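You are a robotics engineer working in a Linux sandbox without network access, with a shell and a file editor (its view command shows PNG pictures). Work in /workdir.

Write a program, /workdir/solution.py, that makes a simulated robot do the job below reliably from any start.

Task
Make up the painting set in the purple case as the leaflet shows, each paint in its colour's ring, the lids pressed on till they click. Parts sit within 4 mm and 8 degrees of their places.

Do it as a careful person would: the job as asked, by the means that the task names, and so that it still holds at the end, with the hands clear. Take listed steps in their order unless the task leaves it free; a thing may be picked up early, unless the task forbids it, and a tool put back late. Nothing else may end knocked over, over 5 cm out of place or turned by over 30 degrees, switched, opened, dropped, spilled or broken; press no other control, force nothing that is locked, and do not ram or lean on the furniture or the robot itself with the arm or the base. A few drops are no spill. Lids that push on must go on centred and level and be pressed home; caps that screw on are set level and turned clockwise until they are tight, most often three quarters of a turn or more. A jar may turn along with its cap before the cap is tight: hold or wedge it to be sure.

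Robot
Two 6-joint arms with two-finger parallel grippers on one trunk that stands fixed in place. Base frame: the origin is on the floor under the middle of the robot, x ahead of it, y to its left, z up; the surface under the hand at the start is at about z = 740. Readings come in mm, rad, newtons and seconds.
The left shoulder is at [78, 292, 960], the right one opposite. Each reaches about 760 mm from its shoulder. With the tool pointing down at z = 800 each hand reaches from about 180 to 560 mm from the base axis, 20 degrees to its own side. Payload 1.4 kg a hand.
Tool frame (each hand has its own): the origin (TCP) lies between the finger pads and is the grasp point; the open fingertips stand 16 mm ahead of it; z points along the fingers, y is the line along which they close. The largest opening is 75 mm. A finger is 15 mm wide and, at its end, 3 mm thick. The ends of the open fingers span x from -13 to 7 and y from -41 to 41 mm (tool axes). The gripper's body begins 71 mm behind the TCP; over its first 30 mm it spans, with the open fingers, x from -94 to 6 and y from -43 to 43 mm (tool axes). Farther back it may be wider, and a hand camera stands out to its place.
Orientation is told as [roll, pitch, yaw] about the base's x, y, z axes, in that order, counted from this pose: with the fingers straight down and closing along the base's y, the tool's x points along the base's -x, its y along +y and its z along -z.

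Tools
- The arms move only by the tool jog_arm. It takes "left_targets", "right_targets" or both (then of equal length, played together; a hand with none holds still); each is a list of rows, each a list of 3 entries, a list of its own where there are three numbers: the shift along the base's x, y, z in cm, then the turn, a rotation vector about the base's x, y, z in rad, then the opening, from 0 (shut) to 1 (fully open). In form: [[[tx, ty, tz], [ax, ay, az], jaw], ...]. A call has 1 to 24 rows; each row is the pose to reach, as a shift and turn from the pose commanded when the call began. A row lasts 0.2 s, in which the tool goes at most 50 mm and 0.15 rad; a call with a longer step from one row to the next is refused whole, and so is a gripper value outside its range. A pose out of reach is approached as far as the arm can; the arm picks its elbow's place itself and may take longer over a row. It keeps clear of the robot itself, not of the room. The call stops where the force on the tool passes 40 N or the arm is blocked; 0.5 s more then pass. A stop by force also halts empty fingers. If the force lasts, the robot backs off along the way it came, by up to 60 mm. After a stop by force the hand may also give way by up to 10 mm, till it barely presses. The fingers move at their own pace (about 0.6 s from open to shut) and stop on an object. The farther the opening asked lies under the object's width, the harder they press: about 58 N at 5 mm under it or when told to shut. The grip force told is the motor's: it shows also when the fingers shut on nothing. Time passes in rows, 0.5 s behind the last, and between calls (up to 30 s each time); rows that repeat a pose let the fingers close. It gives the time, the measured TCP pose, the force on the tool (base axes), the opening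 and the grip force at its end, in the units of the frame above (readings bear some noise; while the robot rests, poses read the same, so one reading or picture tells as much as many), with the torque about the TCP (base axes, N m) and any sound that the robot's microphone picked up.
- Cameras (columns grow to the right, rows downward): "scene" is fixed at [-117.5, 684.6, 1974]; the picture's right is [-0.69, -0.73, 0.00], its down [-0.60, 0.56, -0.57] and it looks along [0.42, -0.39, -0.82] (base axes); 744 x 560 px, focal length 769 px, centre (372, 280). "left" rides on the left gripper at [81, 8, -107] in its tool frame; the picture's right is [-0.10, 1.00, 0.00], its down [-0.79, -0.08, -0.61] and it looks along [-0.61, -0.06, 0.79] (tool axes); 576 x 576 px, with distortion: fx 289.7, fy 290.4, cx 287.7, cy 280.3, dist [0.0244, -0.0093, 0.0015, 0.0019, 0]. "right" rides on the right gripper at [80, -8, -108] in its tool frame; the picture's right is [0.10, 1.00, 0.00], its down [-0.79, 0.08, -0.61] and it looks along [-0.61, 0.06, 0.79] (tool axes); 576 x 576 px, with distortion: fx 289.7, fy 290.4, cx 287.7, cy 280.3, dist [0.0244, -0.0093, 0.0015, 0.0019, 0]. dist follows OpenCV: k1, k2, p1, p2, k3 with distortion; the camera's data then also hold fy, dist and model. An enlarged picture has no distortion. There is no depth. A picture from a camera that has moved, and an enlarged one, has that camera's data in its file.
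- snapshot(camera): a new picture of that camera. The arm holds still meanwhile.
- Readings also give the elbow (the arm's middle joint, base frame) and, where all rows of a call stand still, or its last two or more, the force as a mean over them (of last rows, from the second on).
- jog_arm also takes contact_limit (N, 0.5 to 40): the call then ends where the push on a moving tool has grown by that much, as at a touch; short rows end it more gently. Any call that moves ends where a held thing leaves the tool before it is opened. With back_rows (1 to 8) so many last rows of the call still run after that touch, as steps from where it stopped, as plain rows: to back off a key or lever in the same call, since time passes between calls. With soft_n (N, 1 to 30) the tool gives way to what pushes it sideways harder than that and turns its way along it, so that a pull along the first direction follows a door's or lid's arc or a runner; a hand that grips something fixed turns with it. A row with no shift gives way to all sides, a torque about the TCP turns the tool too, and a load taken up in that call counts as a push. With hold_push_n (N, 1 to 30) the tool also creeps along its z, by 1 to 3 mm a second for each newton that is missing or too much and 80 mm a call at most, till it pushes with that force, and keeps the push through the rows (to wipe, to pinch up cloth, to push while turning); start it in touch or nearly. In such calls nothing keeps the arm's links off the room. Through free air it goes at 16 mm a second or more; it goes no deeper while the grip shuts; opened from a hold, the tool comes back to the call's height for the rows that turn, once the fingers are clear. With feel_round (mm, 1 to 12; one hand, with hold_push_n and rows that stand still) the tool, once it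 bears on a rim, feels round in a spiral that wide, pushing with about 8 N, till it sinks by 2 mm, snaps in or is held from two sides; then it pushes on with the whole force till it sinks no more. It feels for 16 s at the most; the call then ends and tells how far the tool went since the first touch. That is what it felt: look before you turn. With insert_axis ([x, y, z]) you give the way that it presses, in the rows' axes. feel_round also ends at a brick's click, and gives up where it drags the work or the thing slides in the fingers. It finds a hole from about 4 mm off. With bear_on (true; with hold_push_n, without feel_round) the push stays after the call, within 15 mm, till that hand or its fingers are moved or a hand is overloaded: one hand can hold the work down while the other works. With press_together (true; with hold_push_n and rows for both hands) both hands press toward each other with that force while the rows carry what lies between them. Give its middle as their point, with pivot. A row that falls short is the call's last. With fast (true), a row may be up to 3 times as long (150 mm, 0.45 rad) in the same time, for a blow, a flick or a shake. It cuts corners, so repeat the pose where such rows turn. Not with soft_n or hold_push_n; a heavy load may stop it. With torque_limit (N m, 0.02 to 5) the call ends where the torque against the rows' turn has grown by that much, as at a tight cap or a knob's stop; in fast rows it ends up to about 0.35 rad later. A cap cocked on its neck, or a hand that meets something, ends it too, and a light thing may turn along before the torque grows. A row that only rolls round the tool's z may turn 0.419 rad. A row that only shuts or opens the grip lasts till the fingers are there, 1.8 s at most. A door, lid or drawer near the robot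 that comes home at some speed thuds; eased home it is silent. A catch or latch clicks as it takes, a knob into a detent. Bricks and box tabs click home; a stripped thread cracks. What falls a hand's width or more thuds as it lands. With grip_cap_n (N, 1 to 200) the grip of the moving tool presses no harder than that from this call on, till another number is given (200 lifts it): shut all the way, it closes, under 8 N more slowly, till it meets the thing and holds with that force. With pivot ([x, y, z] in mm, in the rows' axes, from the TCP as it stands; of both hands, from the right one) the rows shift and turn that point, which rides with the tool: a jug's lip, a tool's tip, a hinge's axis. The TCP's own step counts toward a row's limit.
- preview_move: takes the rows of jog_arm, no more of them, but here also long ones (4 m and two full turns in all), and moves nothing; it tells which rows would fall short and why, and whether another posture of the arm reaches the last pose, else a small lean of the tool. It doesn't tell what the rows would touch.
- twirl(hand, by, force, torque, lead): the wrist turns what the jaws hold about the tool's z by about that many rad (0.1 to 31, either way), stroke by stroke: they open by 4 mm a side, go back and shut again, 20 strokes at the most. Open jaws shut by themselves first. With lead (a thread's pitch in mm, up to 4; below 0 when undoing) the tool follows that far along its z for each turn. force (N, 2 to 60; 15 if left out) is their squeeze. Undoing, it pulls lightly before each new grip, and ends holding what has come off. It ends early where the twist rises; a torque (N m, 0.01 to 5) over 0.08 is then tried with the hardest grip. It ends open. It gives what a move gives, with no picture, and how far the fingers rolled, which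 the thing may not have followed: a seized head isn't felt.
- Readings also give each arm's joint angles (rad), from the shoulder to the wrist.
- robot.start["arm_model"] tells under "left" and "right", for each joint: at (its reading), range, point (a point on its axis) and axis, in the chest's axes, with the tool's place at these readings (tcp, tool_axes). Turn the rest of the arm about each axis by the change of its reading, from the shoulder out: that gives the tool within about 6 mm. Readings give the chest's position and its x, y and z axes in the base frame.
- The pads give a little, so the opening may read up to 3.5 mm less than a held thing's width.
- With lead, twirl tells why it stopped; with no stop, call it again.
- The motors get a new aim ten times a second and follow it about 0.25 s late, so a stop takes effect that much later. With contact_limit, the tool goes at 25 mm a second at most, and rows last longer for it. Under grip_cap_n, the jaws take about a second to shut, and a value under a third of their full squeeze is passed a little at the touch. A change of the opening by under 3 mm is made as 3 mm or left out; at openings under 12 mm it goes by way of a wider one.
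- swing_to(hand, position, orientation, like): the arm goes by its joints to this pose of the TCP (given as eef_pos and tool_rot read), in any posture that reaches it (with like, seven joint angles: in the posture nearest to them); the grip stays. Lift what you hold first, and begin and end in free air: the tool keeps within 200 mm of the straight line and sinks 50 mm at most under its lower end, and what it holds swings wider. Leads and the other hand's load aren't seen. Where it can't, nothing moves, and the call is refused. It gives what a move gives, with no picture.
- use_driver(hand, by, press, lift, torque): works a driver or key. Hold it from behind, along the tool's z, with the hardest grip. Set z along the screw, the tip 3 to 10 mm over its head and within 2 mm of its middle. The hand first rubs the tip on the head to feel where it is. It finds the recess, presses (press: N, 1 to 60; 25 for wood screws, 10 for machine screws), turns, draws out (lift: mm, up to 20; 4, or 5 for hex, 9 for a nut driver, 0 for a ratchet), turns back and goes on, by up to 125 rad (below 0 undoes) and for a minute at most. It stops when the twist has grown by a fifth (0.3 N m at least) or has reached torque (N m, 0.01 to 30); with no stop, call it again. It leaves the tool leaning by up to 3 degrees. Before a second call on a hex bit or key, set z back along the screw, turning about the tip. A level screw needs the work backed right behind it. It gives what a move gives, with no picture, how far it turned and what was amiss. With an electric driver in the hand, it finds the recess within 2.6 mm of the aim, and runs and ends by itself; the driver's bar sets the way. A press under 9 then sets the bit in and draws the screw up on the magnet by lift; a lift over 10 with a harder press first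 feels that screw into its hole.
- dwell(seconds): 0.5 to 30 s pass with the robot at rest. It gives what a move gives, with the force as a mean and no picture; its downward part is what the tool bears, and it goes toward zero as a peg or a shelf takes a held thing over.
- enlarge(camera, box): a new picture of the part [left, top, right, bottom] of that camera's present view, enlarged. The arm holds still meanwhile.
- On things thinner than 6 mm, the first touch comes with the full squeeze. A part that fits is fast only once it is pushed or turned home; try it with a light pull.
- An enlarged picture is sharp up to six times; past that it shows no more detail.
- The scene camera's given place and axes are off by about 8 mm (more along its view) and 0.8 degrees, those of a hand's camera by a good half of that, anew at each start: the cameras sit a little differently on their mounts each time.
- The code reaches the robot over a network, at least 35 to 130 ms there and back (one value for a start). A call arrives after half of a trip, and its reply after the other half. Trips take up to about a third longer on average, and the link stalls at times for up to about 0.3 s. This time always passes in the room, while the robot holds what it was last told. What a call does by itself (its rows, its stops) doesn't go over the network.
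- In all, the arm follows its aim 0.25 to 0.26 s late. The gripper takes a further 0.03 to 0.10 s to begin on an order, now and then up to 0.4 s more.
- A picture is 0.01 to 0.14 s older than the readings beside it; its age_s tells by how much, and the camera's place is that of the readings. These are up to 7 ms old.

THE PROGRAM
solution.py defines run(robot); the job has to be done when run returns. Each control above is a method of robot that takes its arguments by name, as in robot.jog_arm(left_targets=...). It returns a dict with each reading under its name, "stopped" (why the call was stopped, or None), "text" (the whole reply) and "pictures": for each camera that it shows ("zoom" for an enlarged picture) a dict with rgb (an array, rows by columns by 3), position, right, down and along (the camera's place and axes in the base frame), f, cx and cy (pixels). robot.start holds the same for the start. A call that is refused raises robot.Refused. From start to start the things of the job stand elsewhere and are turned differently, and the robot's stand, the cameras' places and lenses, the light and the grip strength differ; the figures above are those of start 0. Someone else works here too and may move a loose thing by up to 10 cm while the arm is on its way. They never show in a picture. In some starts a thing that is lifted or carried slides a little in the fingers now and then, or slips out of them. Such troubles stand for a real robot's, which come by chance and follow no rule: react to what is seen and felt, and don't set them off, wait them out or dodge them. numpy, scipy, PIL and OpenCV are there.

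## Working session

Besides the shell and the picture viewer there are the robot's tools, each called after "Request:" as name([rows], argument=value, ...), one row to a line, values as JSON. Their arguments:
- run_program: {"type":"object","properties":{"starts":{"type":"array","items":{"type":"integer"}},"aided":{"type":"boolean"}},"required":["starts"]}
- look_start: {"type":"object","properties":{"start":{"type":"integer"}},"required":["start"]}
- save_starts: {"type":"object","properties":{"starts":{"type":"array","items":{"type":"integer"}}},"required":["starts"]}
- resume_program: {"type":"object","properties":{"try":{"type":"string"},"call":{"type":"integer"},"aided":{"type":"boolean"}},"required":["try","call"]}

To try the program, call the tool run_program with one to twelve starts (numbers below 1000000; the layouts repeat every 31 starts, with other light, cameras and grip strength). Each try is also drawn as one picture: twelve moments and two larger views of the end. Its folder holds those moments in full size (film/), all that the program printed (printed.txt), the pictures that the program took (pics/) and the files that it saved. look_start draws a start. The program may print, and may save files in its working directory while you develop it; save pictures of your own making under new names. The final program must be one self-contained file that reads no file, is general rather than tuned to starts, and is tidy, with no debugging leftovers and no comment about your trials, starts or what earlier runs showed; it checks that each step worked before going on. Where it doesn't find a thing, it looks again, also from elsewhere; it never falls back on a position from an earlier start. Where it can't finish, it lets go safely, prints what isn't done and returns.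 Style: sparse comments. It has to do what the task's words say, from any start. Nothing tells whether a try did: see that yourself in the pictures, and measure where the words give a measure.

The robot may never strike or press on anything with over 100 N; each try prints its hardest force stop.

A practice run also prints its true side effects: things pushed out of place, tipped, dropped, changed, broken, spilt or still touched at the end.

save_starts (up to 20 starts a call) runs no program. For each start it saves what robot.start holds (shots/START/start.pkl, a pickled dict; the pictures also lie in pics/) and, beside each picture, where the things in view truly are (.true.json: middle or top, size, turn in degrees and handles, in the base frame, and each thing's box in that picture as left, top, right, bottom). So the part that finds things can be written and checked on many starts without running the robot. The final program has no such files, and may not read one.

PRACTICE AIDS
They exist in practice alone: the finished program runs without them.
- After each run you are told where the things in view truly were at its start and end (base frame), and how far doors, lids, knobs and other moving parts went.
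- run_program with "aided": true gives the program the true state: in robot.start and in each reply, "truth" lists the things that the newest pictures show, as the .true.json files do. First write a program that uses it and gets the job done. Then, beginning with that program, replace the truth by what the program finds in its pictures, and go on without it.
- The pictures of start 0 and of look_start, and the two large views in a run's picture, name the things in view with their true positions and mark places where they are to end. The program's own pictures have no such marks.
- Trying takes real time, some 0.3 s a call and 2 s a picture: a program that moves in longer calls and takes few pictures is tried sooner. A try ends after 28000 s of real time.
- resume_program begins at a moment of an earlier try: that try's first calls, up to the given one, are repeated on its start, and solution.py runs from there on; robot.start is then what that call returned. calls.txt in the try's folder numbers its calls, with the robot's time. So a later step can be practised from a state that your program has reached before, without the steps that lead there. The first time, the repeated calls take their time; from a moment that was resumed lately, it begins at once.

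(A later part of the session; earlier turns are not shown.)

```bash
cd /workdir && wc -l src/*.py && cat src/10_base.py src/15_shapes.py src/20_view.py
```

```text
   123 src/10_base.py
    30 src/15_shapes.py
   152 src/20_view.py
   145 src/30_case.py
    75 src/35_gripper.py
   324 src/36_parts.py
   165 src/40_arm.py
   167 src/50_rig.py
   171 src/55_world.py
   220 src/57_plan.py
   142 src/60_sight.py
   429 src/70_job.py
  2143 total
import copy
import itertools

import numpy as np
import cv2
from scipy.optimize import least_squares
from scipy.spatial.transform import Rotation

TABLE = 740.0
SIDE = {"left": 1.0, "right": -1.0}
DOWN = np.diag([-1.0, 1.0, -1.0])
DEG = np.pi / 180
UP = np.array([0.0, 0.0, 1.0])


def turn(axis, a):
    R = np.zeros(np.shape(a) + (3, 3))
    i, j = (axis + 1) % 3, (axis + 2) % 3
    R[..., axis, axis] = 1
    R[..., i, i] = R[..., j, j] = np.cos(a)
    R[..., j, i], R[..., i, j] = np.sin(a), -np.sin(a)
    return R


def rx(a):
    return turn(0, a)


def ry(a):
    return turn(1, a)


def rz(a):
    return turn(2, a)


def expm(v):
    return cv2.Rodrigues(np.asarray(v, float))[0]


def logm(R):
    return Rotation.from_matrix(R).as_rotvec()


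def vec(*parts):
    return np.stack(np.broadcast_arrays(*parts), -1).astype(float)


def pose(p=(0, 0, 0), R=np.eye(3)):
    T = np.zeros(np.broadcast_shapes(np.shape(p)[:-1], R.shape[:-2]) + (4, 4))
    T[..., :3, :3], T[..., :3, 3], T[..., 3, 3] = R, p, 1
    return T


def flat(x, y, yaw=0.0, z=TABLE):
    return pose(vec(x, y, z), rz(yaw))


def raised(T, dz):
    return pose(vec(0, 0, dz)) @ T


def inv(T):
    R = T[..., :3, :3].swapaxes(-1, -2)
    return pose(-(R @ T[..., :3, 3:])[..., 0], R)


def apply(T, P):
    if T.ndim == 2:
        return np.asarray(P) @ T[:3, :3].T + T[:3, 3]
    return np.asarray(P) @ T[..., :3, :3].swapaxes(-1, -2) + T[..., None, :3, 3]


def nudged(T, x):
    """T shifted by x[:3] and turned about its own origin by x[3:], both in the outer frame."""
    return pose(T[:3, 3] + x[:3], expm(x[3:]) @ T[:3, :3])


def between(A, B):
    return np.r_[B[:3, 3] - A[:3, 3], logm(B[:3, :3] @ A[:3, :3].T)]


def yaw_of(T):
    return np.arctan2(T[..., 1, 0] - T[..., 0, 1], T[..., 0, 0] + T[..., 1, 1])


def wrap(a, period=2 * np.pi):
    return (a + period / 2) % period - period / 2


def norm(v):
    return np.linalg.norm(v, axis=-1)


def unit(v):
    return v / (norm(v)[..., None] + 1e-12)


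def lifted(P, z):
    return np.c_[P, np.broadcast_to(z, len(P))]


def circle(r, n=48):
    a = np.arange(n) * 2 * np.pi / n
    return r * np.c_[np.cos(a), np.sin(a)]


def resample(P, step):
    Q = np.r_[P, P[:1]]
    s = np.r_[0, np.cumsum(norm(np.diff(Q, axis=0)))]
    t = np.linspace(0, s[-1], int(round(s[-1] / step)), endpoint=False)
    return np.c_[np.interp(t, s, Q[:, 0]), np.interp(t, s, Q[:, 1])]


def outward(P):
    t = unit(np.roll(P, -1, 0) - np.roll(P, 1, 0))
    return np.c_[t[:, 1], -t[:, 0]]


def outline(text):
    return np.array(text.split(), float).reshape(-1, 2) / 10


# Outlines about their middles, as x y pairs in tenths of a millimetre.
POCKETS = {
    "star": """-4 234 -13 230 -20 223 -60 154 -87 125 -123 106 -206 88 -222 77 -224 72 -224 63 -215 45 -165 -11
        -146 -46 -140 -85 -146 -169 -142 -184 -135 -191 -131 -192 -121 -191 -37 -159 2 -153 41 -160 109 -191
        124 -194 134 -193 142 -187 147 -168 139 -88 144 -49 165 -9 221 55 224 64 223 74 217 82 208 86 130
        103 90 123 62 151 18 224 6 232""",
    "butterfly": """233 187 221 196 198 206 168 210 153 210 120 200 67 172 27 175 17 173 6 164 -16 130 -24 124 -33 120
        -43 120 -47 122 -71 147 -80 152 -90 154 -100 152 -124 135 -129 133 -198 141 -238 133 -263 117 -278
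        97 -287 74 -290 49 -288 35 -274 -3 -242 -41 -208 -62 -156 -78 -152 -81 -150 -85 -151 -90 -179 -126
        -184 -140 -186 -154 -184 -174 -178 -193 -169 -206 -152 -224 -140 -232 -121 -239 -96 -240 -81 -236
        -41 -217 3 -169 16 -160 34 -152 64 -152 112 -165 152 -167 181 -161 210 -142 226 -117 231 -103 229
        -68 225 -59 212 -43 186 -29 179 -23 179 -18 182 -14 211 6 234 32 239 41 259 87 263 132 262 141 250
        169""",
    "daisy": """116 197 88 208 63 209 54 206 7 177 -3 176 -54 207 -64 208 -89 207 -103 204 -121 194 -132 185 -145
        169 -153 146 -150 96 -152 87 -160 81 -196 65 -215 48 -223 30 -228 16 -228 -14 -221 -38 -206 -58 -198
        -64 -157 -83 -154 -86 -151 -96 -153 -146 -151 -155 -137 -182 -118 -198 -90 -209 -60 -209 -46 -204 -9
        -179 1 -176 10 -180 52 -207 86 -209 96 -207 119 -197 144 -172 154 -144 150 -89 157 -83 198 -64 216
        -47 227 -19 228 11 227 21 220 40 211 51 196 64 159 80 152 87 150 96 151 151 149 161 139 178 125 192""",
    "frog": """261 8 252 31 244 44 179 106 139 181 132 188 116 199 82 209 58 208 48 205 4 181 -5 178 -15 177 -48
        188 -70 199 -104 204 -119 200 -127 195 -156 167 -161 159 -174 111 -183 93 -239 43 -248 32 -261 4
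        -264 -35 -256 -69 -236 -104 -208 -132 -174 -154 -124 -175 -94 -181 -15 -187 50 -183 104 -174 156
        -157 196 -136 231 -108 248 -83 259 -61 264 -36 264 -11""",
    "heart": """-82 270 -116 262 -157 243 -192 215 -218 185 -241 146 -256 104 -264 65 -265 15 -256 -45 -239 -97 -212
        -156 -183 -203 -150 -240 -113 -274 -81 -289 -42 -293 16 -278 87 -240 156 -191 216 -138 250 -95 275
        -46 289 8 291 62 286 97 273 135 248 166 228 181 171 201 81 206 2 257 -42 269""",
    "paw": """-64 251 -81 241 -91 230 -109 184 -128 148 -194 95 -201 88 -214 61 -218 46 -221 12 -216 -28 -206 -77
        -191 -119 -170 -153 -136 -189 -115 -204 -75 -224 -46 -232 8 -236 53 -230 91 -217 124 -195 141 -177
        170 -130 184 -104 218 -5 221 30 218 50 213 64 205 76 158 135 134 200 126 212 105 226 86 231 61 232
        27 222 18 222 -6 240 -15 245 -54 252""",
}


def given_pose(picture):
    u, _, vt = np.linalg.svd(np.array([picture["right"], picture["down"], picture["along"]]).T)
    return pose(picture["position"], u @ vt)


class View:
    """An undistorted picture. Camera poses are given apart from it, as frame-from-camera."""

    def __init__(self, picture, name=None, white=(5.44, 5.42, 5.34)):
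        self.name, self.rgb, self.given = name, picture["rgb"], given_pose(picture)
        self.f = picture["f"]
        self.centre = np.array([picture["cx"], picture["cy"]]) - 0.5
        self.size = np.array(self.rgb.shape[1::-1])
        self.smooth = cv2.GaussianBlur(self.rgb.astype(np.float32), (0, 0), 0.8)
        self.log = np.log(self.smooth + 10)
        self.hidden = np.zeros(self.rgb.shape[:2], np.uint8)
        self.white = white_of(self.log[::4, ::4], white)
        self.light = self.white.mean()

    def about(self, cam, P, radius):
        """A copy whose white has the tint of the light round a point."""
        view = copy.copy(self)
        u = self.project(cam, P + vec(*np.mgrid[-1:1:70j, -1:1:70j], 0) * radius)
        view.white = self.light + chroma(white_of(sample(self.log, u)[self.shows(u)], self.white))
        return view

    def project(self, cam, P):
        v = (np.asarray(P) - cam[:3, 3]) @ cam[:3, :3]
        return self.f * v[..., :2] / np.maximum(v[..., 2:], 1e-3) + self.centre

    def rays(self, cam, u):
        u = np.asarray(u, float)
        return np.concatenate([(u - self.centre) / self.f, np.ones(u.shape[:-1] + (1,))], -1) @ cam[:3, :3].T

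    def ground(self, cam, u, z):
        d = self.rays(cam, u)
        return cam[:3, 3] + d * (z - cam[2, 3]) / np.minimum(d[..., 2:], -1e-3)

    def plan_view(self, cam, z, low, high, step):
        """The log colours on a level grid (rows along y), where they show, and the grid's points."""
        X, Y = np.meshgrid(np.arange(low[0], high[0], step), np.arange(low[1], high[1], step))
        P = vec(X, Y, z)
        u = self.project(cam, P)
        return sample(self.log, u), self.shows(u), P

    def shows(self, u, margin=2):
        ok = ((u > margin) & (u < self.size - 1 - margin)).all(-1)
        i = np.where(ok[..., None], u, 0).astype(int)
        return ok & (self.hidden[i[..., 1], i[..., 0]] == 0)

    def hide(self, u, grow=0, mask=None):
        mask = self.hidden if mask is None else mask
        hull = cv2.convexHull(np.clip(u, -9000, 9000).round().astype(np.int32))
        cv2.fillConvexPoly(mask, hull, 1)
        if grow:
            cv2.polylines(mask, [hull], True, 1, int(2 * grow) + 1)

    def slopes(self, cam, P, n):
        """How far points move along the picture normals n per unit of their own shift."""
        v = (P - cam[:3, 3]) @ cam[:3, :3]
        g = np.c_[n, -(n * v[:, :2]).sum(1) / v[:, 2]] * self.f / v[:, 2:]
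        return g @ cam[:3, :3].T

    def normals(self, cam, P, along, across):
        u = self.project(cam, P)
        t = unit(self.project(cam, P + 0.1 * along) - u)
        n = np.c_[t[:, 1], -t[:, 0]]
        side = ((self.project(cam, P + 0.1 * across) - u) * n).sum(1)
        return u, n * np.where(side < 0, -1, 1)[:, None]


def sample(image, u):
    u = np.clip(u, -1e4, 1e4).astype(np.float32)
    return cv2.remap(image, u[..., 0], u[..., 1], cv2.INTER_LINEAR, borderMode=cv2.BORDER_REPLICATE)


def peak(g, k):
    i = np.arange(len(k))
    k = np.clip(k, 1, g.shape[1] - 2)
    a, b, c = g[i, k - 1], g[i, k], g[i, k + 1]
    return k + np.clip(0.5 * (a - c) / np.minimum(a - 2 * b + c, -1e-9), -1, 1)


def scan(view, u, n, reach, measure):
    """Along each normal, the place where a measure of the log colour rises most.

    Gives its offset in pixels, its strength and the log colours before and behind it."""
    s = np.arange(-reach - 3, reach + 3.1, 0.5)
    line, beside = u[:, None] + s[None, :, None] * n[:, None], 1.3 * n[:, None, ::-1] * [1, -1]
    values = sum(sample(view.smooth, line + k * beside) for k in (-1, 0, 1)) / 3
    logs = np.log(values + 10)
    level = measure(logs)
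    step = (level[:, 6:] - level[:, :-6])[:, 3:-3]
    k = (step * (1 - 0.35 * (s[6:-6] / reach) ** 2)).argmax(1)
    i = np.arange(len(k))
    sharp = norm(values[:, 2:] - values[:, :-2])
    near = abs(np.arange(sharp.shape[1]) - (k + 5)[:, None]) <= 3
    at = peak(sharp, (sharp * near).argmax(1))
    return s[0] + 0.5 * (at + 1), step[i, k], logs[i, k], logs[i, k + 12]


def ridges(view, u, n, reach, most=4):
    """Along each normal, the offsets of the sharpest changes of colour, with weights from 0 to 1."""
    s = np.arange(-reach - 1, reach + 1.1, 0.5)
    line, beside = u[:, None] + s[None, :, None] * n[:, None], 1.3 * n[:, None, ::-1] * [1, -1]
    values = sum(sample(view.smooth, line + k * beside) for k in (-1, 0, 1)) / 3
    sharp = norm(values[:, 2:] - values[:, :-2])
    tops = np.pad((sharp[:, 1:-1] > sharp[:, 2:]) & (sharp[:, 1:-1] >= sharp[:, :-2]), ((0, 0), (1, 1))) * sharp
    order = np.argsort(-tops, 1)[:, :most]
    strength = np.take_along_axis(tops, order, 1)
    offsets = s[0] + 0.5 * (vec(*[peak(sharp, k) for k in order.T]) + 1)
    return offsets, strength ** 2 / (strength ** 2 + 6 ** 2)


def chroma(logs):
    return logs - logs.mean(-1, keepdims=True)


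def greenness(logs):
    return logs[..., 1] - (logs[..., 0] + logs[..., 2]) / 2


def table_green(logs):
    return (abs(greenness(logs) - 0.18) < 0.09) & (logs[..., 1] > logs[..., 0])


def white_of(logs, otherwise):
    """The log colour that white has in the light which falls on the table."""
    table = logs[table_green(logs) & (logs.mean(-1) > 4.3)]
    if len(table) < 1200:
        return np.array(otherwise)
    return np.percentile(table.mean(1), 65) + 0.28 + np.median(chroma(table), 0) + [0.07, -0.11, 0.04]


def purpleness(logs):
    return np.minimum(logs[..., 0], logs[..., 2]) - logs[..., 1]


def robust_step(J, r, prior, pull, scale):
    """One reweighted least-squares step for J x = r, with a prior that pulls toward x = pull."""
    w = 1 / (1 + (r / (4 * scale)) ** 2)
    for _ in range(5):
        H = J.T @ (J * w[:, None]) / scale ** 2
        x = np.linalg.solve(H + prior, J.T @ (w * r) / scale ** 2 + prior @ pull)
        w = 1 / (1 + ((r - J @ x) / (1.5 * scale)) ** 2) ** 2
    return x, H, r - J @ x


def stiffness(mm, deg):
    return np.diag(1 / np.r_[np.broadcast_to(mm, 3), np.broadcast_to(deg, 3) * DEG] ** 2)
```

```bash
cd /workdir && cat src/70_job.py
```

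```text
STEPS = (list(FIGURES), ["brush"], list(PAINTS), ["lid"])
GRIP = 25.0
HOVER, POISE = 45.0, 12.0
# How a part is edged in: tipped by so many degrees, so many mm short of the wall, then pushed to it with so many N.
EDGING = {"brush": (3.0, 2.5, 0.8), "lid": (7.0, -2.0, -0.8), "other": (8.0, 2.5, 1.0)}
# Row by row: mm below the mouth, and the shares of the tip, the shortfall and the push.
STROKE = np.array([[1.5, 1, 1, 0], [2, 1, 0.4, 0.5], [2.5, 1, 0, 1], [2.5, 1, 0, 1], [4, 0.9, 0, 1], [6, 0.7, 0, 0.9],
                   [8, 0.45, 0, 0.8], [9, 0.2, 0, 0.6], [10, 0.05, 0, 0.3], [10, 0, 0, 0]])


def ready(hand):
    return pose((320, 300 * SIDE[hand], 930), attitude(0, 10 * DEG))


def mouth(model):
    """How far above its end a part meets its place."""
    return 9.5 if model.name == "lid" else FOAM - FLOOR


def tipped(T, u, shift, degrees):
    """T shifted along the level direction u, with its edge on that side tipped down."""
    return nudged(T, np.r_[shift * u, degrees * DEG * np.cross(UP, u)])


def succeeds(label, action, *arguments):
    try:
        action(*arguments)
    except Setback as setback:
        print(f"{label}: {setback}")
        note("SETBACK", label, str(setback)[:30])  # dev
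        return False
    return True


class Job:
    """One arm works at a time; `held` is the pose in its tool frame of what it holds."""

    def __init__(self, robot):
        self.rig = Rig(robot)
        self.cal = self.rig.cal
        self.world = World(self.cal)
        self.sight = Sight(self.rig, self.world)
        self.planner = Planner(self.world)
        self.hand, self.held, self.first_case = None, None, None

    # Getting about

    def use(self, hand):
        """Brings this arm out over the table, or none, and the other out of its way."""
        if self.hand not in (None, hand):
            self.travel(ready(self.hand))
            self.rig.swing(self.hand, PARKED)
            self.hand = None
        if hand != self.hand:
            self.hand = hand
            self.rig.swing(hand, self.cal.joints(hand, ready(hand))[0])

    def stations(self, T, part=None, jaw=0.0):
        """The way up, across and down to a tool pose, no higher than needed."""
        hand, here = self.hand, self.rig.tool(self.hand)
        P = self.planner.points(hand, np.eye(4), max(self.rig.opening(hand), jaw))
        if part:
            P = np.r_[P, apply(self.held, body_points(part.model))]
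        H = cv2.dilate(self.world.heights(part), disc(6))
        for detour, z in itertools.product((False, True), np.arange(TABLE + 20, TABLE + 200, 7.0)):
            tops = [raised(S, max(z - S[2, 3], 0)) for S in (here, T)]
            if detour:
                tops.insert(1, sweep(hand, *tops, 3)[1])
                tops[1][0, 3] = 380
            way = np.concatenate([sweep(hand, A, B, 40) for A, B in zip(tops, tops[1:])])
            if self.world.clearance(H, apply(self.cal.tool(hand, self.rig.joints(hand, way)), P)).min() > 14:
                break
        return tops[int(tops[0][2, 3] < here[2, 3] + 1):] + [T] * int(tops[-1][2, 3] > T[2, 3] + 1)

    def travel(self, T, rest=0):
        self.rig.move(self.hand, *self.stations(T, jaw=75), jaw=75, rest=rest)

    def rise(self, height, jaw=None):
        rig, hand = self.rig, self.hand
        rig.play(hand, np.r_[[rig.sent(hand)] * 2, rig.route(hand, [raised(rig.tool(hand), height)], 15)], jaw)

    # Looking

    def close_up(self, model, T, margin=1.5):
        return self.rig.look_at(self.hand, apply(T, body_points(model) * [margin, margin, 1]))

    def vantage(self, hand, xy, distance, heading, tilt):
        """A tool pose within reach from which a spot shows clear of the fingers, or None."""
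        target, mount = np.r_[xy, TABLE], self.cal.mount(hand)
        d, H = target - root(hand), self.world.heights()
        for f, lean, more in itertools.product((1, 0.7, 0.4), (0, 12, -12, 24), (0, 40)):
            R = attitude(np.arctan2(d[1], d[0]) + heading * f * DEG, (tilt + lean) * DEG)
            T = pose(target - R @ apply(mount, (distance + more) * unit(np.array([0, -0.42, 1]))), R)
            q, spare = self.cal.joints(hand, T)
            free = T[2, 3] > TABLE + 110 and self.world.clearance(H, self.planner.points(hand, T, 75.0)) > 40
            if free and spare > 12 and (abs(q - (LOW + HIGH) / 2) < (HIGH - LOW) / 2 - 0.03).all():
                return T
        return None

    def overlook(self, xy, heading=0):
        """A picture of a spot from a hand above it, or None."""
        for hand in sorted(SIDE, key=lambda h: norm(root(h)[:2] - xy) - 200 * (h == self.hand)):
            T = self.vantage(hand, xy, 300, heading, 15)
            if T is not None:
                self.use(hand)
                self.travel(T, rest=4)
                return self.rig.look(hand)
        return None

    def spot_case(self, view):
        """Looks for the case anywhere in a view."""
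        T = view and find_case(view, self.cal.camera(view))
        if T is None:
            return False
        self.cal.x[40:], self.first_case = (T[0, 3], T[1, 3], yaw_of(T)), T
        self.cal.loosen_case(40)
        closer = self.rig.look_at(view.name, self.sight.case_corners())
        return self.sight.case(closer, self.sight.bodies(), rough=True) is not None

    def locate_case(self):
        self.use(None)
        if not (self.spot_case(self.rig.look("scene")) or
                any(self.spot_case(self.overlook(np.array([420.0, y]))) for y in (0, 200, -200))):
            raise Setback("the case was not found")

    def calibrate(self, hand):
        self.use(hand)
        fingers = 0
        for heading, tilt, distance in ((0, 20, 360), (70, 10, 300), (35, 45, 330), (-35, 45, 330), (-70, 10, 300)):
            T = self.vantage(hand, self.cal.case()[:2, 3], distance, heading, tilt)
            if T is not None:
                self.rig.move(hand, T, rest=4)
                view = self.rig.look(hand)
                if self.sight.case(view, rough=True) is None:
                    self.spot_case(view)
                fingers += fingers < 2 and self.sight.fingers(view)

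    def survey(self):
        """Looks over the table with the scene camera, tile by tile."""
        self.use(None)
        world, size = self.world, np.array([240.0, 440.0])
        lows = [np.array([x, y]) for x in 130 + size[0] * np.arange(3) for y in -610 + size[1] * np.arange(3)]
        views = [self.rig.look_at("scene", rectangle(-55, size[0] + 55, -55, size[1] + 55) + [*low, TABLE]) for low in lows]
        for view in views + [self.rig.look("scene")] * (world.leaflet is None):
            world.chart(view, self.cal.camera(view))
        if world.leaflet is None:
            world.find_leaflet()
        for view, low in zip(views, lows):
            self.sight.scan(view, low - 70, low + size + 70)

    def look_for(self, part, xy, heading=0):
        view = self.overlook(xy, heading)
        if view:
            self.world.chart(view, self.cal.camera(view))
            self.sight.scan(view, xy - 230, xy + 230)
            if part.pose is None:
                self.sight.seek(view, part, xy)
        return part.pose is not None

    def search(self, part):
        """Looks where the part was last, then from afar, then on the case and all over the table."""
        if part.near is not None:
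            if self.look_for(part, part.near) or self.look_for(part, part.near, 45):
                return
            self.survey()
        spots = [np.array([x, y], float) for x in (280, 470, 660) for y in (480, 200, -100, -400)]
        spots.sort(key=lambda xy: -self.world.unseen(xy) if part.near is None else norm(xy - part.near))
        if part.pose is None and not any(self.look_for(part, xy) for xy in spots + [self.cal.case()[:2, 3]]):
            part.setbacks += 2
            raise Setback("it was not found")

    def in_place(self, parts):
        """Those of the parts that show in their places, from one side or another."""
        seen = []
        for heading in (0, 50, -50):
            view = len(seen) < len(parts) and self.overlook(self.cal.case()[:2, 3], heading)
            if view and (self.sight.case(view, self.sight.bodies()) is not None or self.spot_case(view)):
                seen += [p for p in parts if p not in seen and self.sight.seated(view, p.model, p.place)]
        return seen

    # Taking

    def plan(self, part, before=None):
        move = self.planner.plan(part, self.world.places(part.model.name), self.hand, before)
        if move is None:
            raise Setback("there is no way to take it")
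        note("PLAN", part.model.name, part.xy, move.hand, np.arccos(-move.grasp[2, 2]) / DEG, move.place, move.cost)  # dev
        return move

    def approach(self, part):
        """Brings the open hand over the part and sights it there till it is seen at rest; gives the move to make."""
        move = self.plan(part)
        for _ in range(5):
            self.use(move.hand)
            hover, jaw = raised(part.pose @ move.grasp, HOVER), max(move.opening, 50)
            self.rig.arrive(move.hand, *self.stations(hover, jaw=jaw), jaw=jaw)
            for margin in (3.0, 2.0, 2.0):
                last, T = part.pose, self.sight.lying(self.close_up(part.model, part.pose, margin), part)
                if T is None:
                    raise Setback("it is not where it was")
                part.pose = level(T)
                if margin < 3 and norm(between(last, part.pose)[:2]) < 2.5:
                    break
            else:
                continue
            move = self.plan(part, move)
            off = between(hover, raised(part.pose @ move.grasp, HOVER))
            if move.hand == self.hand and norm(off[:3]) < 12 and norm(off[3:]) < 6 * DEG:
                return move
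        raise Setback("it does not lie still")

    def pick(self, part, move):
        rig, hand, top, rows = self.rig, self.hand, HOVER, np.zeros((0, 6))
        for _ in range(3):
            T = part.pose @ move.grasp
            rig.play(hand, np.r_[rows, rig.descent(hand, T, top)], move.opening)
            seen = self.sight.lying(self.close_up(part.model, part.pose), part, 10)
            if seen is None:
                raise Setback("it is not between the fingers")
            part.pose, tool = level(seen), rig.tool(hand)
            off = between(tool, part.pose @ move.grasp)
            across = off[:3] @ tool[:3, 1]
            note("around", off[:3], across, off[3:] / DEG, "miss", between(tool, T)[:3], rig.miss[:3])  # dev
            if norm(off[:3] - across * tool[:3, 1]) < (2.5 if move.firm else 1.6) and abs(across) < 4 and norm(off[3:]) < 7 * DEG:
                break
            rig.miss[:3] += 0.8 * between(tool, T)[:3].clip(-6, 6)
            top, rows = 30, rig.route(hand, [raised(tool, 30)], 15)
        rig.grip(hand, 0, grip_cap_n=GRIP if move.firm else GRIP / 2)
        note("gripped", rig.opening(hand), move.width, rig.state[hand + "_gripper_force"])  # dev
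        if not -5 < rig.opening(hand) - move.width < 4:
            raise Setback("the fingers missed it")
        held = inv(rig.tool(hand)) @ part.pose
        held[1, 3] = inv(move.grasp)[1, 3]
        self.check_hold(part, held)

    def check_hold(self, part, held):
        held = self.sight.in_hand(self.close_up(part.model, self.rig.tool(self.hand) @ held), part.model, held)
        if held is None:
            raise Setback("it does not show in the fingers")
        self.held = held

    def drag(self, part, move):
        rig, hand = self.rig, self.hand
        T = part.pose @ move.grasp
        share = np.r_[0, 0, 0, (1 - np.cos(np.linspace(0, np.pi, int(norm(move.pull) / 9) + 2))) / 2]
        q = rig.joints(hand, pose(rig.miss[:3] + share[:, None] * move.pull) @ T)
        q = q + [rig.push(hand, row, np.zeros(3), -2.5 * UP + 1.5 * unit(move.pull) * (s > 0)) for row, s in zip(q, share)]
        rig.play(hand, rig.descent(hand, T, HOVER), 0)
        note("drag touch", between(T, rig.tool(hand))[:3])  # dev
        rig.play(hand, q)
        note("drag end", between(T, rig.tool(hand))[:3], move.pull)  # dev
        part.pose = pose((rig.tool(hand) - T)[:3, 3] * [1, 1, 0]) @ part.pose
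        self.rise(40)

    # Placing

    def carry(self, part, T):
        self.rig.arrive(self.hand, *self.stations(T @ inv(self.held), part), step=35)

    def release(self):
        self.held = None
        self.rise(40, self.rig.opening(self.hand) + RELEASE)

    def set_down(self, part, goal):
        rig, hand = self.rig, self.hand
        self.carry(part, raised(goal, 20))
        succeeds(part.model.name, self.check_hold, part, self.held)
        rig.play(hand, rig.descent(hand, raised(goal, -3) @ inv(self.held), 23))
        part.pose = flat(*(rig.tool(hand) @ self.held)[:2, 3], yaw_of(goal), goal[2, 3])
        self.release()

    def low_side(self, part, move, tip, attempt):
        """The level direction, square to the grip, in which the part's leading edge is to lie."""
        top, maps = raised(self.cal.case() @ move.goal, mouth(part.model)), self.planner.maps(part)
        ahead = unit(np.cross((top @ inv(self.held))[:3, 1], UP))
        drift = self.cal.case()[:3, 3] - self.first_case[:3, 3]
        costs = self.planner.strain(self.hand, np.array([tipped(top, ahead, 0, tip * s) for s in (1, -1, 0)]) @ inv(self.held),
                                    move.width, maps)
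        note("sides", costs)  # dev
        if np.isinf(costs).all():
            raise Setback("its place is out of reach with this hold")
        bias = drift @ ahead / 10 + 2 * (part.model.name == "brush") * (ahead @ top[:3, 1])
        costs = costs[:2].clip(0, 30) + [bias, -bias]
        return ahead * (1, -1)[costs.argsort()[attempt % 2 if costs.max() < 20 else 0]]

    def edge_in(self, part, move, attempt):
        """One try: dips the leading edge, slides it to the wall and levels the part as it sinks."""
        rig, hand, model = self.rig, self.hand, part.model
        tip, short, force = EDGING.get(model.name, EDGING["other"])
        top, u = raised(move.goal, mouth(model)), self.low_side(part, move, tip, attempt)
        for _ in range(3):
            self.carry(part, raised(tipped(self.cal.case() @ top, u, -short, tip), POISE))
            self.check_hold(part, self.held)
            now = rig.tool(hand) @ self.held
            self.cal.loosen_case(1)
            case = self.sight.case(rig.look(hand), self.sight.bodies(part) + [(model, now)])
            if case is None:
                self.rise(80)
                if not any(self.spot_case(rig.look(name)) for name in ("scene", hand)):
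                    raise Setback("the case is not where it was")
                return False
            off = between(now, raised(tipped(case @ top, u, -short, tip), POISE))
            if norm(off[:3]) < 7 and norm(off[3:]) < 6 * DEG:
                break
        goal = pose(1.5 * (attempt >= 3) * rz(2.4 * attempt)[:, 0]) @ case @ top
        T = np.array([raised(tipped(goal, u, -short * s, tip * t), -depth) for depth, t, s, _ in STROKE]) @ inv(self.held)
        q = rig.joints(hand, pose(rig.miss[:3]) @ T)
        q = q + rig.push(hand, q[0], self.held[:3, 3], force * STROKE[:, 3:] * u)
        rig.play(hand, np.r_[rig.descent(hand, T[0], POISE + STROKE[0, 0]), rig.led(q)])
        end = between(case @ top, rig.tool(hand) @ self.held)
        note("EDGE", model.name, "off", off[:3], off[3:] / DEG, "miss", rig.miss[:3], "u", u[:2], "end", end[:3], end[3:] / DEG)  # dev
        return end[2] < -3.2

    def press(self, force):
        """Bears straight down on the held lid."""
        rig, hand = self.rig, self.hand
        bear = rig.push(hand, rig.q(hand), self.held[:3, 3], -force * UP)
        rows = rig.sent(hand) + np.array([0, 0, 0.3, 0.6, 0.85, 1, 1, 1, 0.6, 0.25, 0])[:, None] * bear
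        note("PRESS", force)  # dev
        rig.play(hand, rows, 0, grip_cap_n=200)

    def insert(self, part, move):
        rig, lid, clicks = self.rig, part.model.name == "lid", self.rig.clicks
        for attempt in range(7):
            sunk = self.edge_in(part, move, attempt)
            for force in (22, 28, 34) * (lid and sunk):
                if rig.clicks == clicks:
                    succeeds("lid", self.press, force)
            if rig.clicks > clicks if lid else sunk:
                break
        else:
            raise Setback("it does not go home")
        part.pose, part.place = self.cal.case() @ move.goal, move.place
        self.release()
        view = rig.look(self.hand)
        self.cal.loosen_case(2)
        self.sight.case(view, self.sight.bodies())
        if not (self.sight.seated(view, part.model, part.place) or lid or self.in_place([part])):
            part.lose()
            raise Setback("it does not show in its place")

    # The job

    def transfer(self, part):
        """Takes the part to its place, or a stage nearer to it."""
        move = self.approach(part)
        if move.pull is not None:
            return self.drag(part, move)
        self.pick(part, move)
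        if move.place:
            self.insert(part, move)
        else:
            self.set_down(part, move.goal)

    def recover(self, part=None):
        """Lifts the hand clear and puts back what it still holds; the part is then to be looked for."""
        rig, hand = self.rig, self.hand
        if hand:
            if self.held is not None and rig.opening(hand) < 5:
                part.pose, self.held = level(rig.tool(hand) @ self.held), None
            self.rise(40, rig.opening(hand) + RELEASE if self.held is None else 0)
            rig.swing(hand, rig.sent(hand))
        if self.held is not None:
            self.set_down(part, part.pose)
            self.locate_case()
        if part and not part.place:
            part.lose()

    def urgency(self, part):
        """Missing parts come first, then far ones, while the case is low, then those beside the arm in use."""
        if part.pose is None:
            return -(part.setbacks // 3), np.inf
        far = min(norm(part.xy - root(hand)[:2]) for hand in SIDE)
        return -(part.setbacks // 3), far * 10 if far > 640 else SIDE[self.hand or "left"] * part.xy[1]

    def work(self, part):
        if not succeeds(part.model.name, self.search if part.pose is None else self.transfer, part):
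            part.setbacks += 1
            any(succeeds(part.model.name, self.recover, part) for _ in range(3))
            self.held = None

    def step(self, names):
        for _ in range(60):
            todo = [p for p in self.world.kit if p.model.name in names and not p.place and p.setbacks < 6]
            todo = [p for p in todo if self.world.places(p.model.name)]
            if todo:
                self.work(max(todo, key=self.urgency))

    def prepare(self):
        self.recover()
        for hand in SIDE:
            self.rig.swing(hand, PARKED)
        self.hand = None
        self.locate_case()
        for hand in SIDE:
            self.calibrate(hand)
        self.survey()
        for part in self.world.kit:
            if part.pose is None:
                self.work(part)
        self.world.rests = [p.pose for p in self.world.loose("brush")]

    def review(self):
        """Looks the set over; what does not show in its place is to be done again."""
        lidded = [p.place for p in self.world.parts if p.model.name == "lid"]
        parts = [p for p in self.world.parts if p.place and not (p.model.name in PAINTS and p.place in lidded)]
        amiss = set(parts) - set(self.in_place(parts))
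        for part in amiss:
            if part.model.name != "lid":
                part.lose()
        if amiss:
            raise Setback("not seen in place: " + ", ".join(p.model.name for p in amiss))

    def run(self):
        if any(succeeds("start", self.prepare) for _ in range(3)):
            for _ in range(2):
                for names in STEPS:
                    self.step(names)
                if succeeds("review", self.review):
                    break
        any(succeeds("end", self.use, None) for _ in range(3))
        undone = [p.model.name for p in self.world.kit if not p.place]
        print("Not done: " + ", ".join(undone) if undone else "The set is made up.")


def run(robot):
    Job(robot).run()
```

```bash
cd /workdir && cat src/55_world.py src/60_sight.py
```

```text
COUNTS = {"lid": len(PAINTS), "brush": len(SLOTS)}
LID_ON, BRUSH_REST = FLOOR + 20.5, 12.0


def home(model, place):
    """Where a part ends, in the case's frame."""
    return flat(*{**FIGURES, **PAINTS, **SLOTS}[place], 0, LID_ON if model.name == "lid" else FLOOR)


class Part:
    """`pose` is None while it is not known where the part lies; `near` is where it was last."""

    def __init__(self, model):
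        self.model, self.pose, self.place, self.near, self.setbacks = model, None, None, None, 0

    def lose(self):
        if self.pose is not None:
            self.near, self.pose, self.place = self.xy, None, None

    @property
    def xy(self):
        return self.pose[:2, 3]


def level(T):
    return flat(*T[:2, 3], yaw_of(T), T[2, 3])


def rectangle(x0, x1, y0, y1):
    return np.array([[x0, y0, 0], [x1, y0, 0], [x1, y1, 0], [x0, y1, 0]], float)


def disc(radius):
    n = int(radius)
    return (norm(vec(*np.mgrid[-n:n + 1, -n:n + 1])) <= radius).astype(np.uint8)


class World:
    """The table as seen so far: its bare places, the leaflet, the brushes' rest and the parts."""
    LOW, HIGH, CELL = np.array([0.0, -800.0]), np.array([1100.0, 900.0]), 2.0

    def __init__(self, cal):
        self.cal, self.rests, self.leaflet = cal, [], None
        self.kit = [Part(model) for name, model in MODELS.items() for _ in range(COUNTS.get(name, 1))]
        self.grid = vec(*np.meshgrid(*[np.arange(a, b, self.CELL) for a, b in zip(self.LOW, self.HIGH)]))
        self.seen, self.green, self.pale, self.dark = np.zeros((4,) + self.grid.shape[:2], bool)
        self.mat = np.zeros(self.grid.shape[:2], np.float32)

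    @property
    def parts(self):
        return [p for p in self.kit if p.pose is not None]

    def cell(self, P):
        return (P[..., :2] - self.LOW) / self.CELL

    def on_case(self, P, margin=0.0):
        case = self.cal.case()
        return (abs((P[..., :2] - case[:2, 3]) @ case[:2, :2]) < [160 + margin, 104 + margin]).all(-1)

    def behind_leaflet(self, P):
        if self.leaflet is None:
            return np.full(P.shape[:-1], -1.0)
        Q = (P[..., :2] - self.leaflet[:2, 3]) @ self.leaflet[:2, :2]
        return np.where(abs(Q[..., 1]) < 225, Q[..., 0], -1.0)

    def chart(self, view, cam):
        logs, shown, P = view.plan_view(cam, TABLE, self.LOW, self.HIGH, self.CELL)
        shown &= norm(P[..., :2] - cam[:2, 3]) < 2.2 * (cam[2, 3] - TABLE)
        light, plain = logs.mean(-1) - view.light, abs(greenness(logs) - 0.02) < 0.065
        self.seen |= shown
        self.green |= shown & table_green(logs)
        self.pale |= shown & plain & (light > -0.7)
        self.dark |= shown & plain & (light < -0.8)
        dark = cv2.morphologyEx((self.dark & ~self.green).astype(np.float32), cv2.MORPH_OPEN, disc(5))
        self.mat = 3 * cv2.morphologyEx(dark, cv2.MORPH_CLOSE, disc(20))

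    def unseen(self, xy):
        """How many cells round a spot have not shown in any picture."""
        return (~self.seen & (norm(self.grid - xy) < 150)).sum()

    def find_leaflet(self):
        """Its foot is the long border between the table and paper behind the case."""
        side = (self.pale & ~self.green).astype(np.float32)[::2, ::2] - self.green[::2, ::2]
        P = self.grid[::2, ::2]
        d = P - self.cal.case()[:2, 3]
        allowed = (d[..., 0] > 120) & (d[..., 0] < 420) & (abs(d[..., 1]) < 160)
        best = 0.45
        for yaw in np.arange(-14, 15, 2) * DEG:
            Q = vec(*np.meshgrid(np.arange(-80, 81, 4), np.arange(-216, 217, 4))) @ rz(yaw)[:2, :2]
            template = (np.sign(Q[..., 0]) * (abs(Q) < [18, 205]).all(-1)).astype(np.float32)
            score = cv2.filter2D(side, -1, template / abs(template).sum()) * allowed
            if score.max() > best:
                best, self.leaflet = score.max(), flat(*P.reshape(-1, 2)[score.argmax()], yaw)

    def grounds(self, model, xy):
        """The heights at which the foot of a part may lie here, the likeliest first."""
        if self.on_case(xy):
            under = [(p.model, self.pose_of(p)) for p in self.parts if p.place]
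            return [TABLE + FOAM] + [T[2, 3] + m.height for m, T in under if norm(T[:2, 3] - xy) < 22]
        z = TABLE + float(sample(self.mat, self.cell(xy)[None, None])[0, 0])
        return [TABLE + BRUSH_REST, z] if model.name == "brush" else [z]

    def heights(self, without=None):
        """How high things stand over the table, cell by cell."""
        H = np.maximum(self.mat, (3.5 * self.behind_leaflet(self.grid)).clip(0, 320).astype(np.float32))

        def draw(T, P, height):
            cv2.fillPoly(H, [np.round(self.cell(apply(T, P)) * 8).astype(np.int32)], float(height), shift=3)

        for T in self.rests:
            draw(T, rectangle(-22, 22, -45, 51), 5)
            draw(T, rectangle(-22, 22, -40, -26), 14)
            draw(T, rectangle(-22, 22, 28, 42), 14)
        case = self.cal.case()
        draw(case, rectangle(-160, 160, -104, 104), RIM)
        draw(case, rectangle(-153, 153, -97, 97), FOAM)
        for slot in SLOTS:
            draw(case, lifted(CASE.holes[slot], 0), FLOOR)
        for part in sorted(self.parts, key=lambda p: self.pose_of(p)[2, 3] + p.model.height):
            if part is not without:
                T = self.pose_of(part)
                draw(T, lifted(part.model.rim, 0), T[2, 3] - TABLE + part.model.height + 1)
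        return H

    def pose_of(self, part):
        return self.cal.case() @ home(part.model, part.place) if part.place else part.pose

    def clearance(self, H, P):
        """The least height of each set of points over the map H."""
        i = self.cell(P).round().astype(int)
        under = H[i[..., 1].clip(0, H.shape[0] - 1), i[..., 0].clip(0, H.shape[1] - 1)]
        return (P[..., 2] - TABLE - under).min(-1)

    def bare_spots(self, H, radius):
        bare = cv2.morphologyEx(self.green.astype(np.uint8), cv2.MORPH_CLOSE, disc(16)) & (H == 0)
        room = cv2.distanceTransform(bare.astype(np.uint8), cv2.DIST_L2, 5)[::5, ::5] * self.CELL
        P = self.grid[::5, ::5]
        room[(P[..., 0] > 660) | (abs(P[..., 1]) > 600)] = 0
        spots = []
        while room.max() > radius:
            spots.append(P.reshape(-1, 2)[np.minimum(room, radius + 35).argmax()])
            room[norm(P - spots[-1]) < 45] = 0
        return np.reshape(spots, (-1, 2))

    def loose(self, name=None):
        return [p for p in self.parts if not p.place and name in (None, p.model.name)]

    def lost(self, name=None):
        return [p for p in self.kit if p.pose is None and name in (None, p.model.name)]

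    def places(self, name):
        """The places that are ready for such a part."""
        taken = [p.place for p in self.kit if p.model.name == name]
        pots = [p.place for p in self.kit if p.place and p.model.name in PAINTS]
        return [p for p in {"brush": SLOTS, "lid": pots}.get(name, [name]) if p not in taken]

    def absorb(self, fit):
        """Takes a sighting as the known part nearest to it, or as one that was missing."""
        T, name = level(fit.pose), fit.model.name
        here = [p for p in self.loose() if norm(p.xy - T[:2, 3]) < (30 if p.model is fit.model else 20)]
        same = [p for p in here if p.model is fit.model] + self.lost(name)
        if name not in COUNTS and fit.share > 0.7:
            same += self.loose(name)
        if not same:
            return None
        for part in here:
            part.lose()
        same[0].pose = T
        return same[0]


def body_points(model):
    return np.r_[lifted(model.rim[::2], 0), lifted(model.rim[::2], model.height)]


def in_frame(T, mm, deg):
    """A prior whose spreads are given along the axes of T."""
    M = np.kron(np.eye(2), T[:3, :3])
    return M @ stiffness(mm, deg) @ M.T


class Sight:
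    """Keeps the calibration and the world up to date from pictures."""

    def __init__(self, rig, world):
        self.rig, self.cal, self.world = rig, rig.cal, world

    def mask(self, view, cam, bodies):
        """Hides (model, pose) pairs in a copy of the view."""
        view = copy.copy(view)
        view.hidden = view.hidden.copy()
        for model, T in bodies:
            P = apply(T, body_points(model))
            depth = (P - cam[:3, 3]) @ cam[:3, 2]
            if depth.min() > 10:
                view.hide(view.project(cam, P), 1.0 * view.f / depth.mean())
        return view

    def bodies(self, without=None):
        return [(p.model, self.world.pose_of(p)) for p in self.world.parts if p is not without]

    def case_corners(self, margin=25):
        return apply(self.cal.case(), [[x * (160 + margin), y * (104 + margin), FOAM] for x in (-1, 1) for y in (-1, 1)])

    def case(self, view, bodies=(), rough=False):
        """The case's pose as it shows in this view, or None."""
        filled = [p.place for p in self.world.parts if p.place]
        cam = self.cal.camera(view)
        view = self.mask(view, cam, bodies)
        eye = inv(self.cal.case()) @ cam
        if rough:
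            eye = align_case_roughly(view, eye, stiffness(20, 4))
        eye, information, good, share = align_case(view, eye, stiffness(10, 3), filled)
        if good < 60 or share < 0.4:
            note("no case", view.name, good, share)  # dev
            return None
        noise = stiffness(0.05, 0.01) if view.name == "scene" else stiffness(0.5, 0.15)
        surprise = self.cal.learn(view.name, lambda x: inv(self.cal.case(x)) @ self.cal.camera(view, x), eye,
                                  information, noise)
        cam = self.cal.camera(view)
        eye = align_case(view, inv(self.cal.case()) @ cam, stiffness(1.0, 0.25), filled, (4, 3), eye)[0]
        note("case", view.name, good, share, surprise)  # dev
        return cam @ inv(eye)

    def fingers(self, view):
        mount, information = align_fingers(view, self.cal.mount(view.name), (12, 8, 4, 3))
        if information is None:
            return False
        self.cal.learn(view.name, lambda x: self.cal.mount(view.name, x), mount, information, stiffness(0.4, 0.15))
        return True

    def fit_at(self, view, xy, choices, span):
        """The best fit round a spot, at any height that the part may lie at there, or None."""
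        model, cam = choices[0][0], self.cal.camera(view)
        prior = FAR_OFF if view.name == "scene" else ASKEW if self.world.on_case(xy, 20) or model.name == "brush" else LYING
        best = None
        for z in self.world.grounds(model, xy):
            fit = best_fit(view, cam, np.r_[xy, z], choices, span, prior)
            if fit and (best is None or fit.share > best.share + 0.1):
                best = fit
        return best

    def scan(self, view, low, high):
        """Takes in the parts that show on the table between two corners."""
        world = self.world

        def skip(P):
            return world.on_case(P, 6) or world.behind_leaflet(P) > 0

        for fit in detect(view, self.cal.camera(view), low, high, skip, self.fit_at):
            if not skip(fit.pose[:3, 3]):
                world.absorb(fit)
        note("scan", view.name, "lost", [p.model.name for p in world.lost()])  # dev

    def seek(self, view, part, xy):
        """Looks for one part all round a spot, also on the case and among other things."""
        world, model = self.world, part.model
        for place in world.places(model.name) * (model.name != "lid"):
            if self.seated(view, model, place, 0.65):
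                part.pose, part.place = self.cal.case() @ home(model, place), place
                return
        known = [T[:2, 3] for m, T in self.bodies() if m is model or m.name not in PAINTS]
        spots = [xy + d for d in itertools.product(np.arange(-150, 151, 50), repeat=2)]
        fits = [self.fit_at(view, spot, turns_of(model), 30) for spot in spots if world.behind_leaflet(spot) < 0]
        fits = [f for f in fits if f and f.model is model and all(norm(f.pose[:2, 3] - k) > 12 for k in known)]
        note("seek", model.name, [(f.pose[:3, 3].round().tolist(), round(f.share, 2)) for f in fits])  # dev
        if fits:
            part.pose = level(max(fits, key=lambda f: f.share).pose)

    def lying(self, view, part, span=22):
        """The part's pose where it is thought to lie, or None."""
        model, cam = part.model, self.cal.camera(view)
        choices = [(model, yaw_of(part.pose) + a * DEG) for a in ((0, -9, 9) if model.symmetry else (0,))]
        free = self.fit_at(view, part.xy, choices, span)
        if free is None:
            return None
        z = min(self.world.grounds(model, free.pose[:2, 3]), key=lambda z: abs(z - free.pose[2, 3]))
        T = flat(*free.pose[:2, 3], yaw_of(free.pose), z)
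        fit = Fit(view.about(cam, T[:3, 3], 70), cam, model, T, stiffness([15, 15, 1.5], [0.5, 0.5, 15]), (1.5, 1, 1),
                  free.pose)
        fit = (fit if fit.share > free.share - 0.2 else free).sharpen(view, cam)
        note("lying", model.name, between(part.pose, fit.pose)[:3], fit.pose[2, 3], fit.share, free.share, fit.shown)  # dev
        show(view, cam, fit)  # dev
        return fit.pose if fit.share > 0.5 else None

    def in_hand(self, view, model, held):
        """The part's pose in the tool's frame, looked for about `held`, or None."""
        cam = self.cal.camera(view)
        tool = cam @ inv(self.cal.mount(view.name))
        guess = tool @ held
        best = Fit(view, cam, model, guess, in_frame(tool, [2, 1, 2], [1, 2.5, 2]), (2.5, 1.5, 1, 1))
        if best.share < 0.65:
            wide = in_frame(tool, [10, 1.5, 10], [3, 15, 8])
            for x, z, pitch in itertools.product((0, -5, 5), (0, -5, 5, 10), (0, -12, 12)):
                start = nudged(guess, np.r_[tool[:3, :3] @ [x, 0, z], tool[:3, 1] * pitch * DEG])
                fit = Fit(view, cam, model, guess, wide, (4, 2.5, 1.5, 1), start)
                best = fit if fit.share > best.share + 0.08 else best
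        best.sharpen(view, cam)
        note("in hand", between(guess, best.pose)[:3], between(guess, best.pose)[3:] / DEG, best.share, best.shown)  # dev
        show(view, cam, best)  # dev
        return inv(tool) @ best.pose if best.share > 0.45 else None

    def seated(self, view, model, place, share=0.4):
        """Whether such a part shows in this place."""
        cam, T = self.cal.camera(view), self.cal.case() @ home(model, place)
        shown = model if model.name in COUNTS else Sunk(model, FOAM - FLOOR + 1)
        fit = Fit(view, cam, shown, T, stiffness([1.5, 1.5, 0.7], 2), (2.5, 1.5, 1))
        off = between(T, fit.pose)
        note("seated", model.name, off[:3], off[3:] / DEG, fit.share, fit.shown)  # dev
        show(view, cam, fit)  # dev
        return fit.share > share and norm(off[:3]) < 3.5
```

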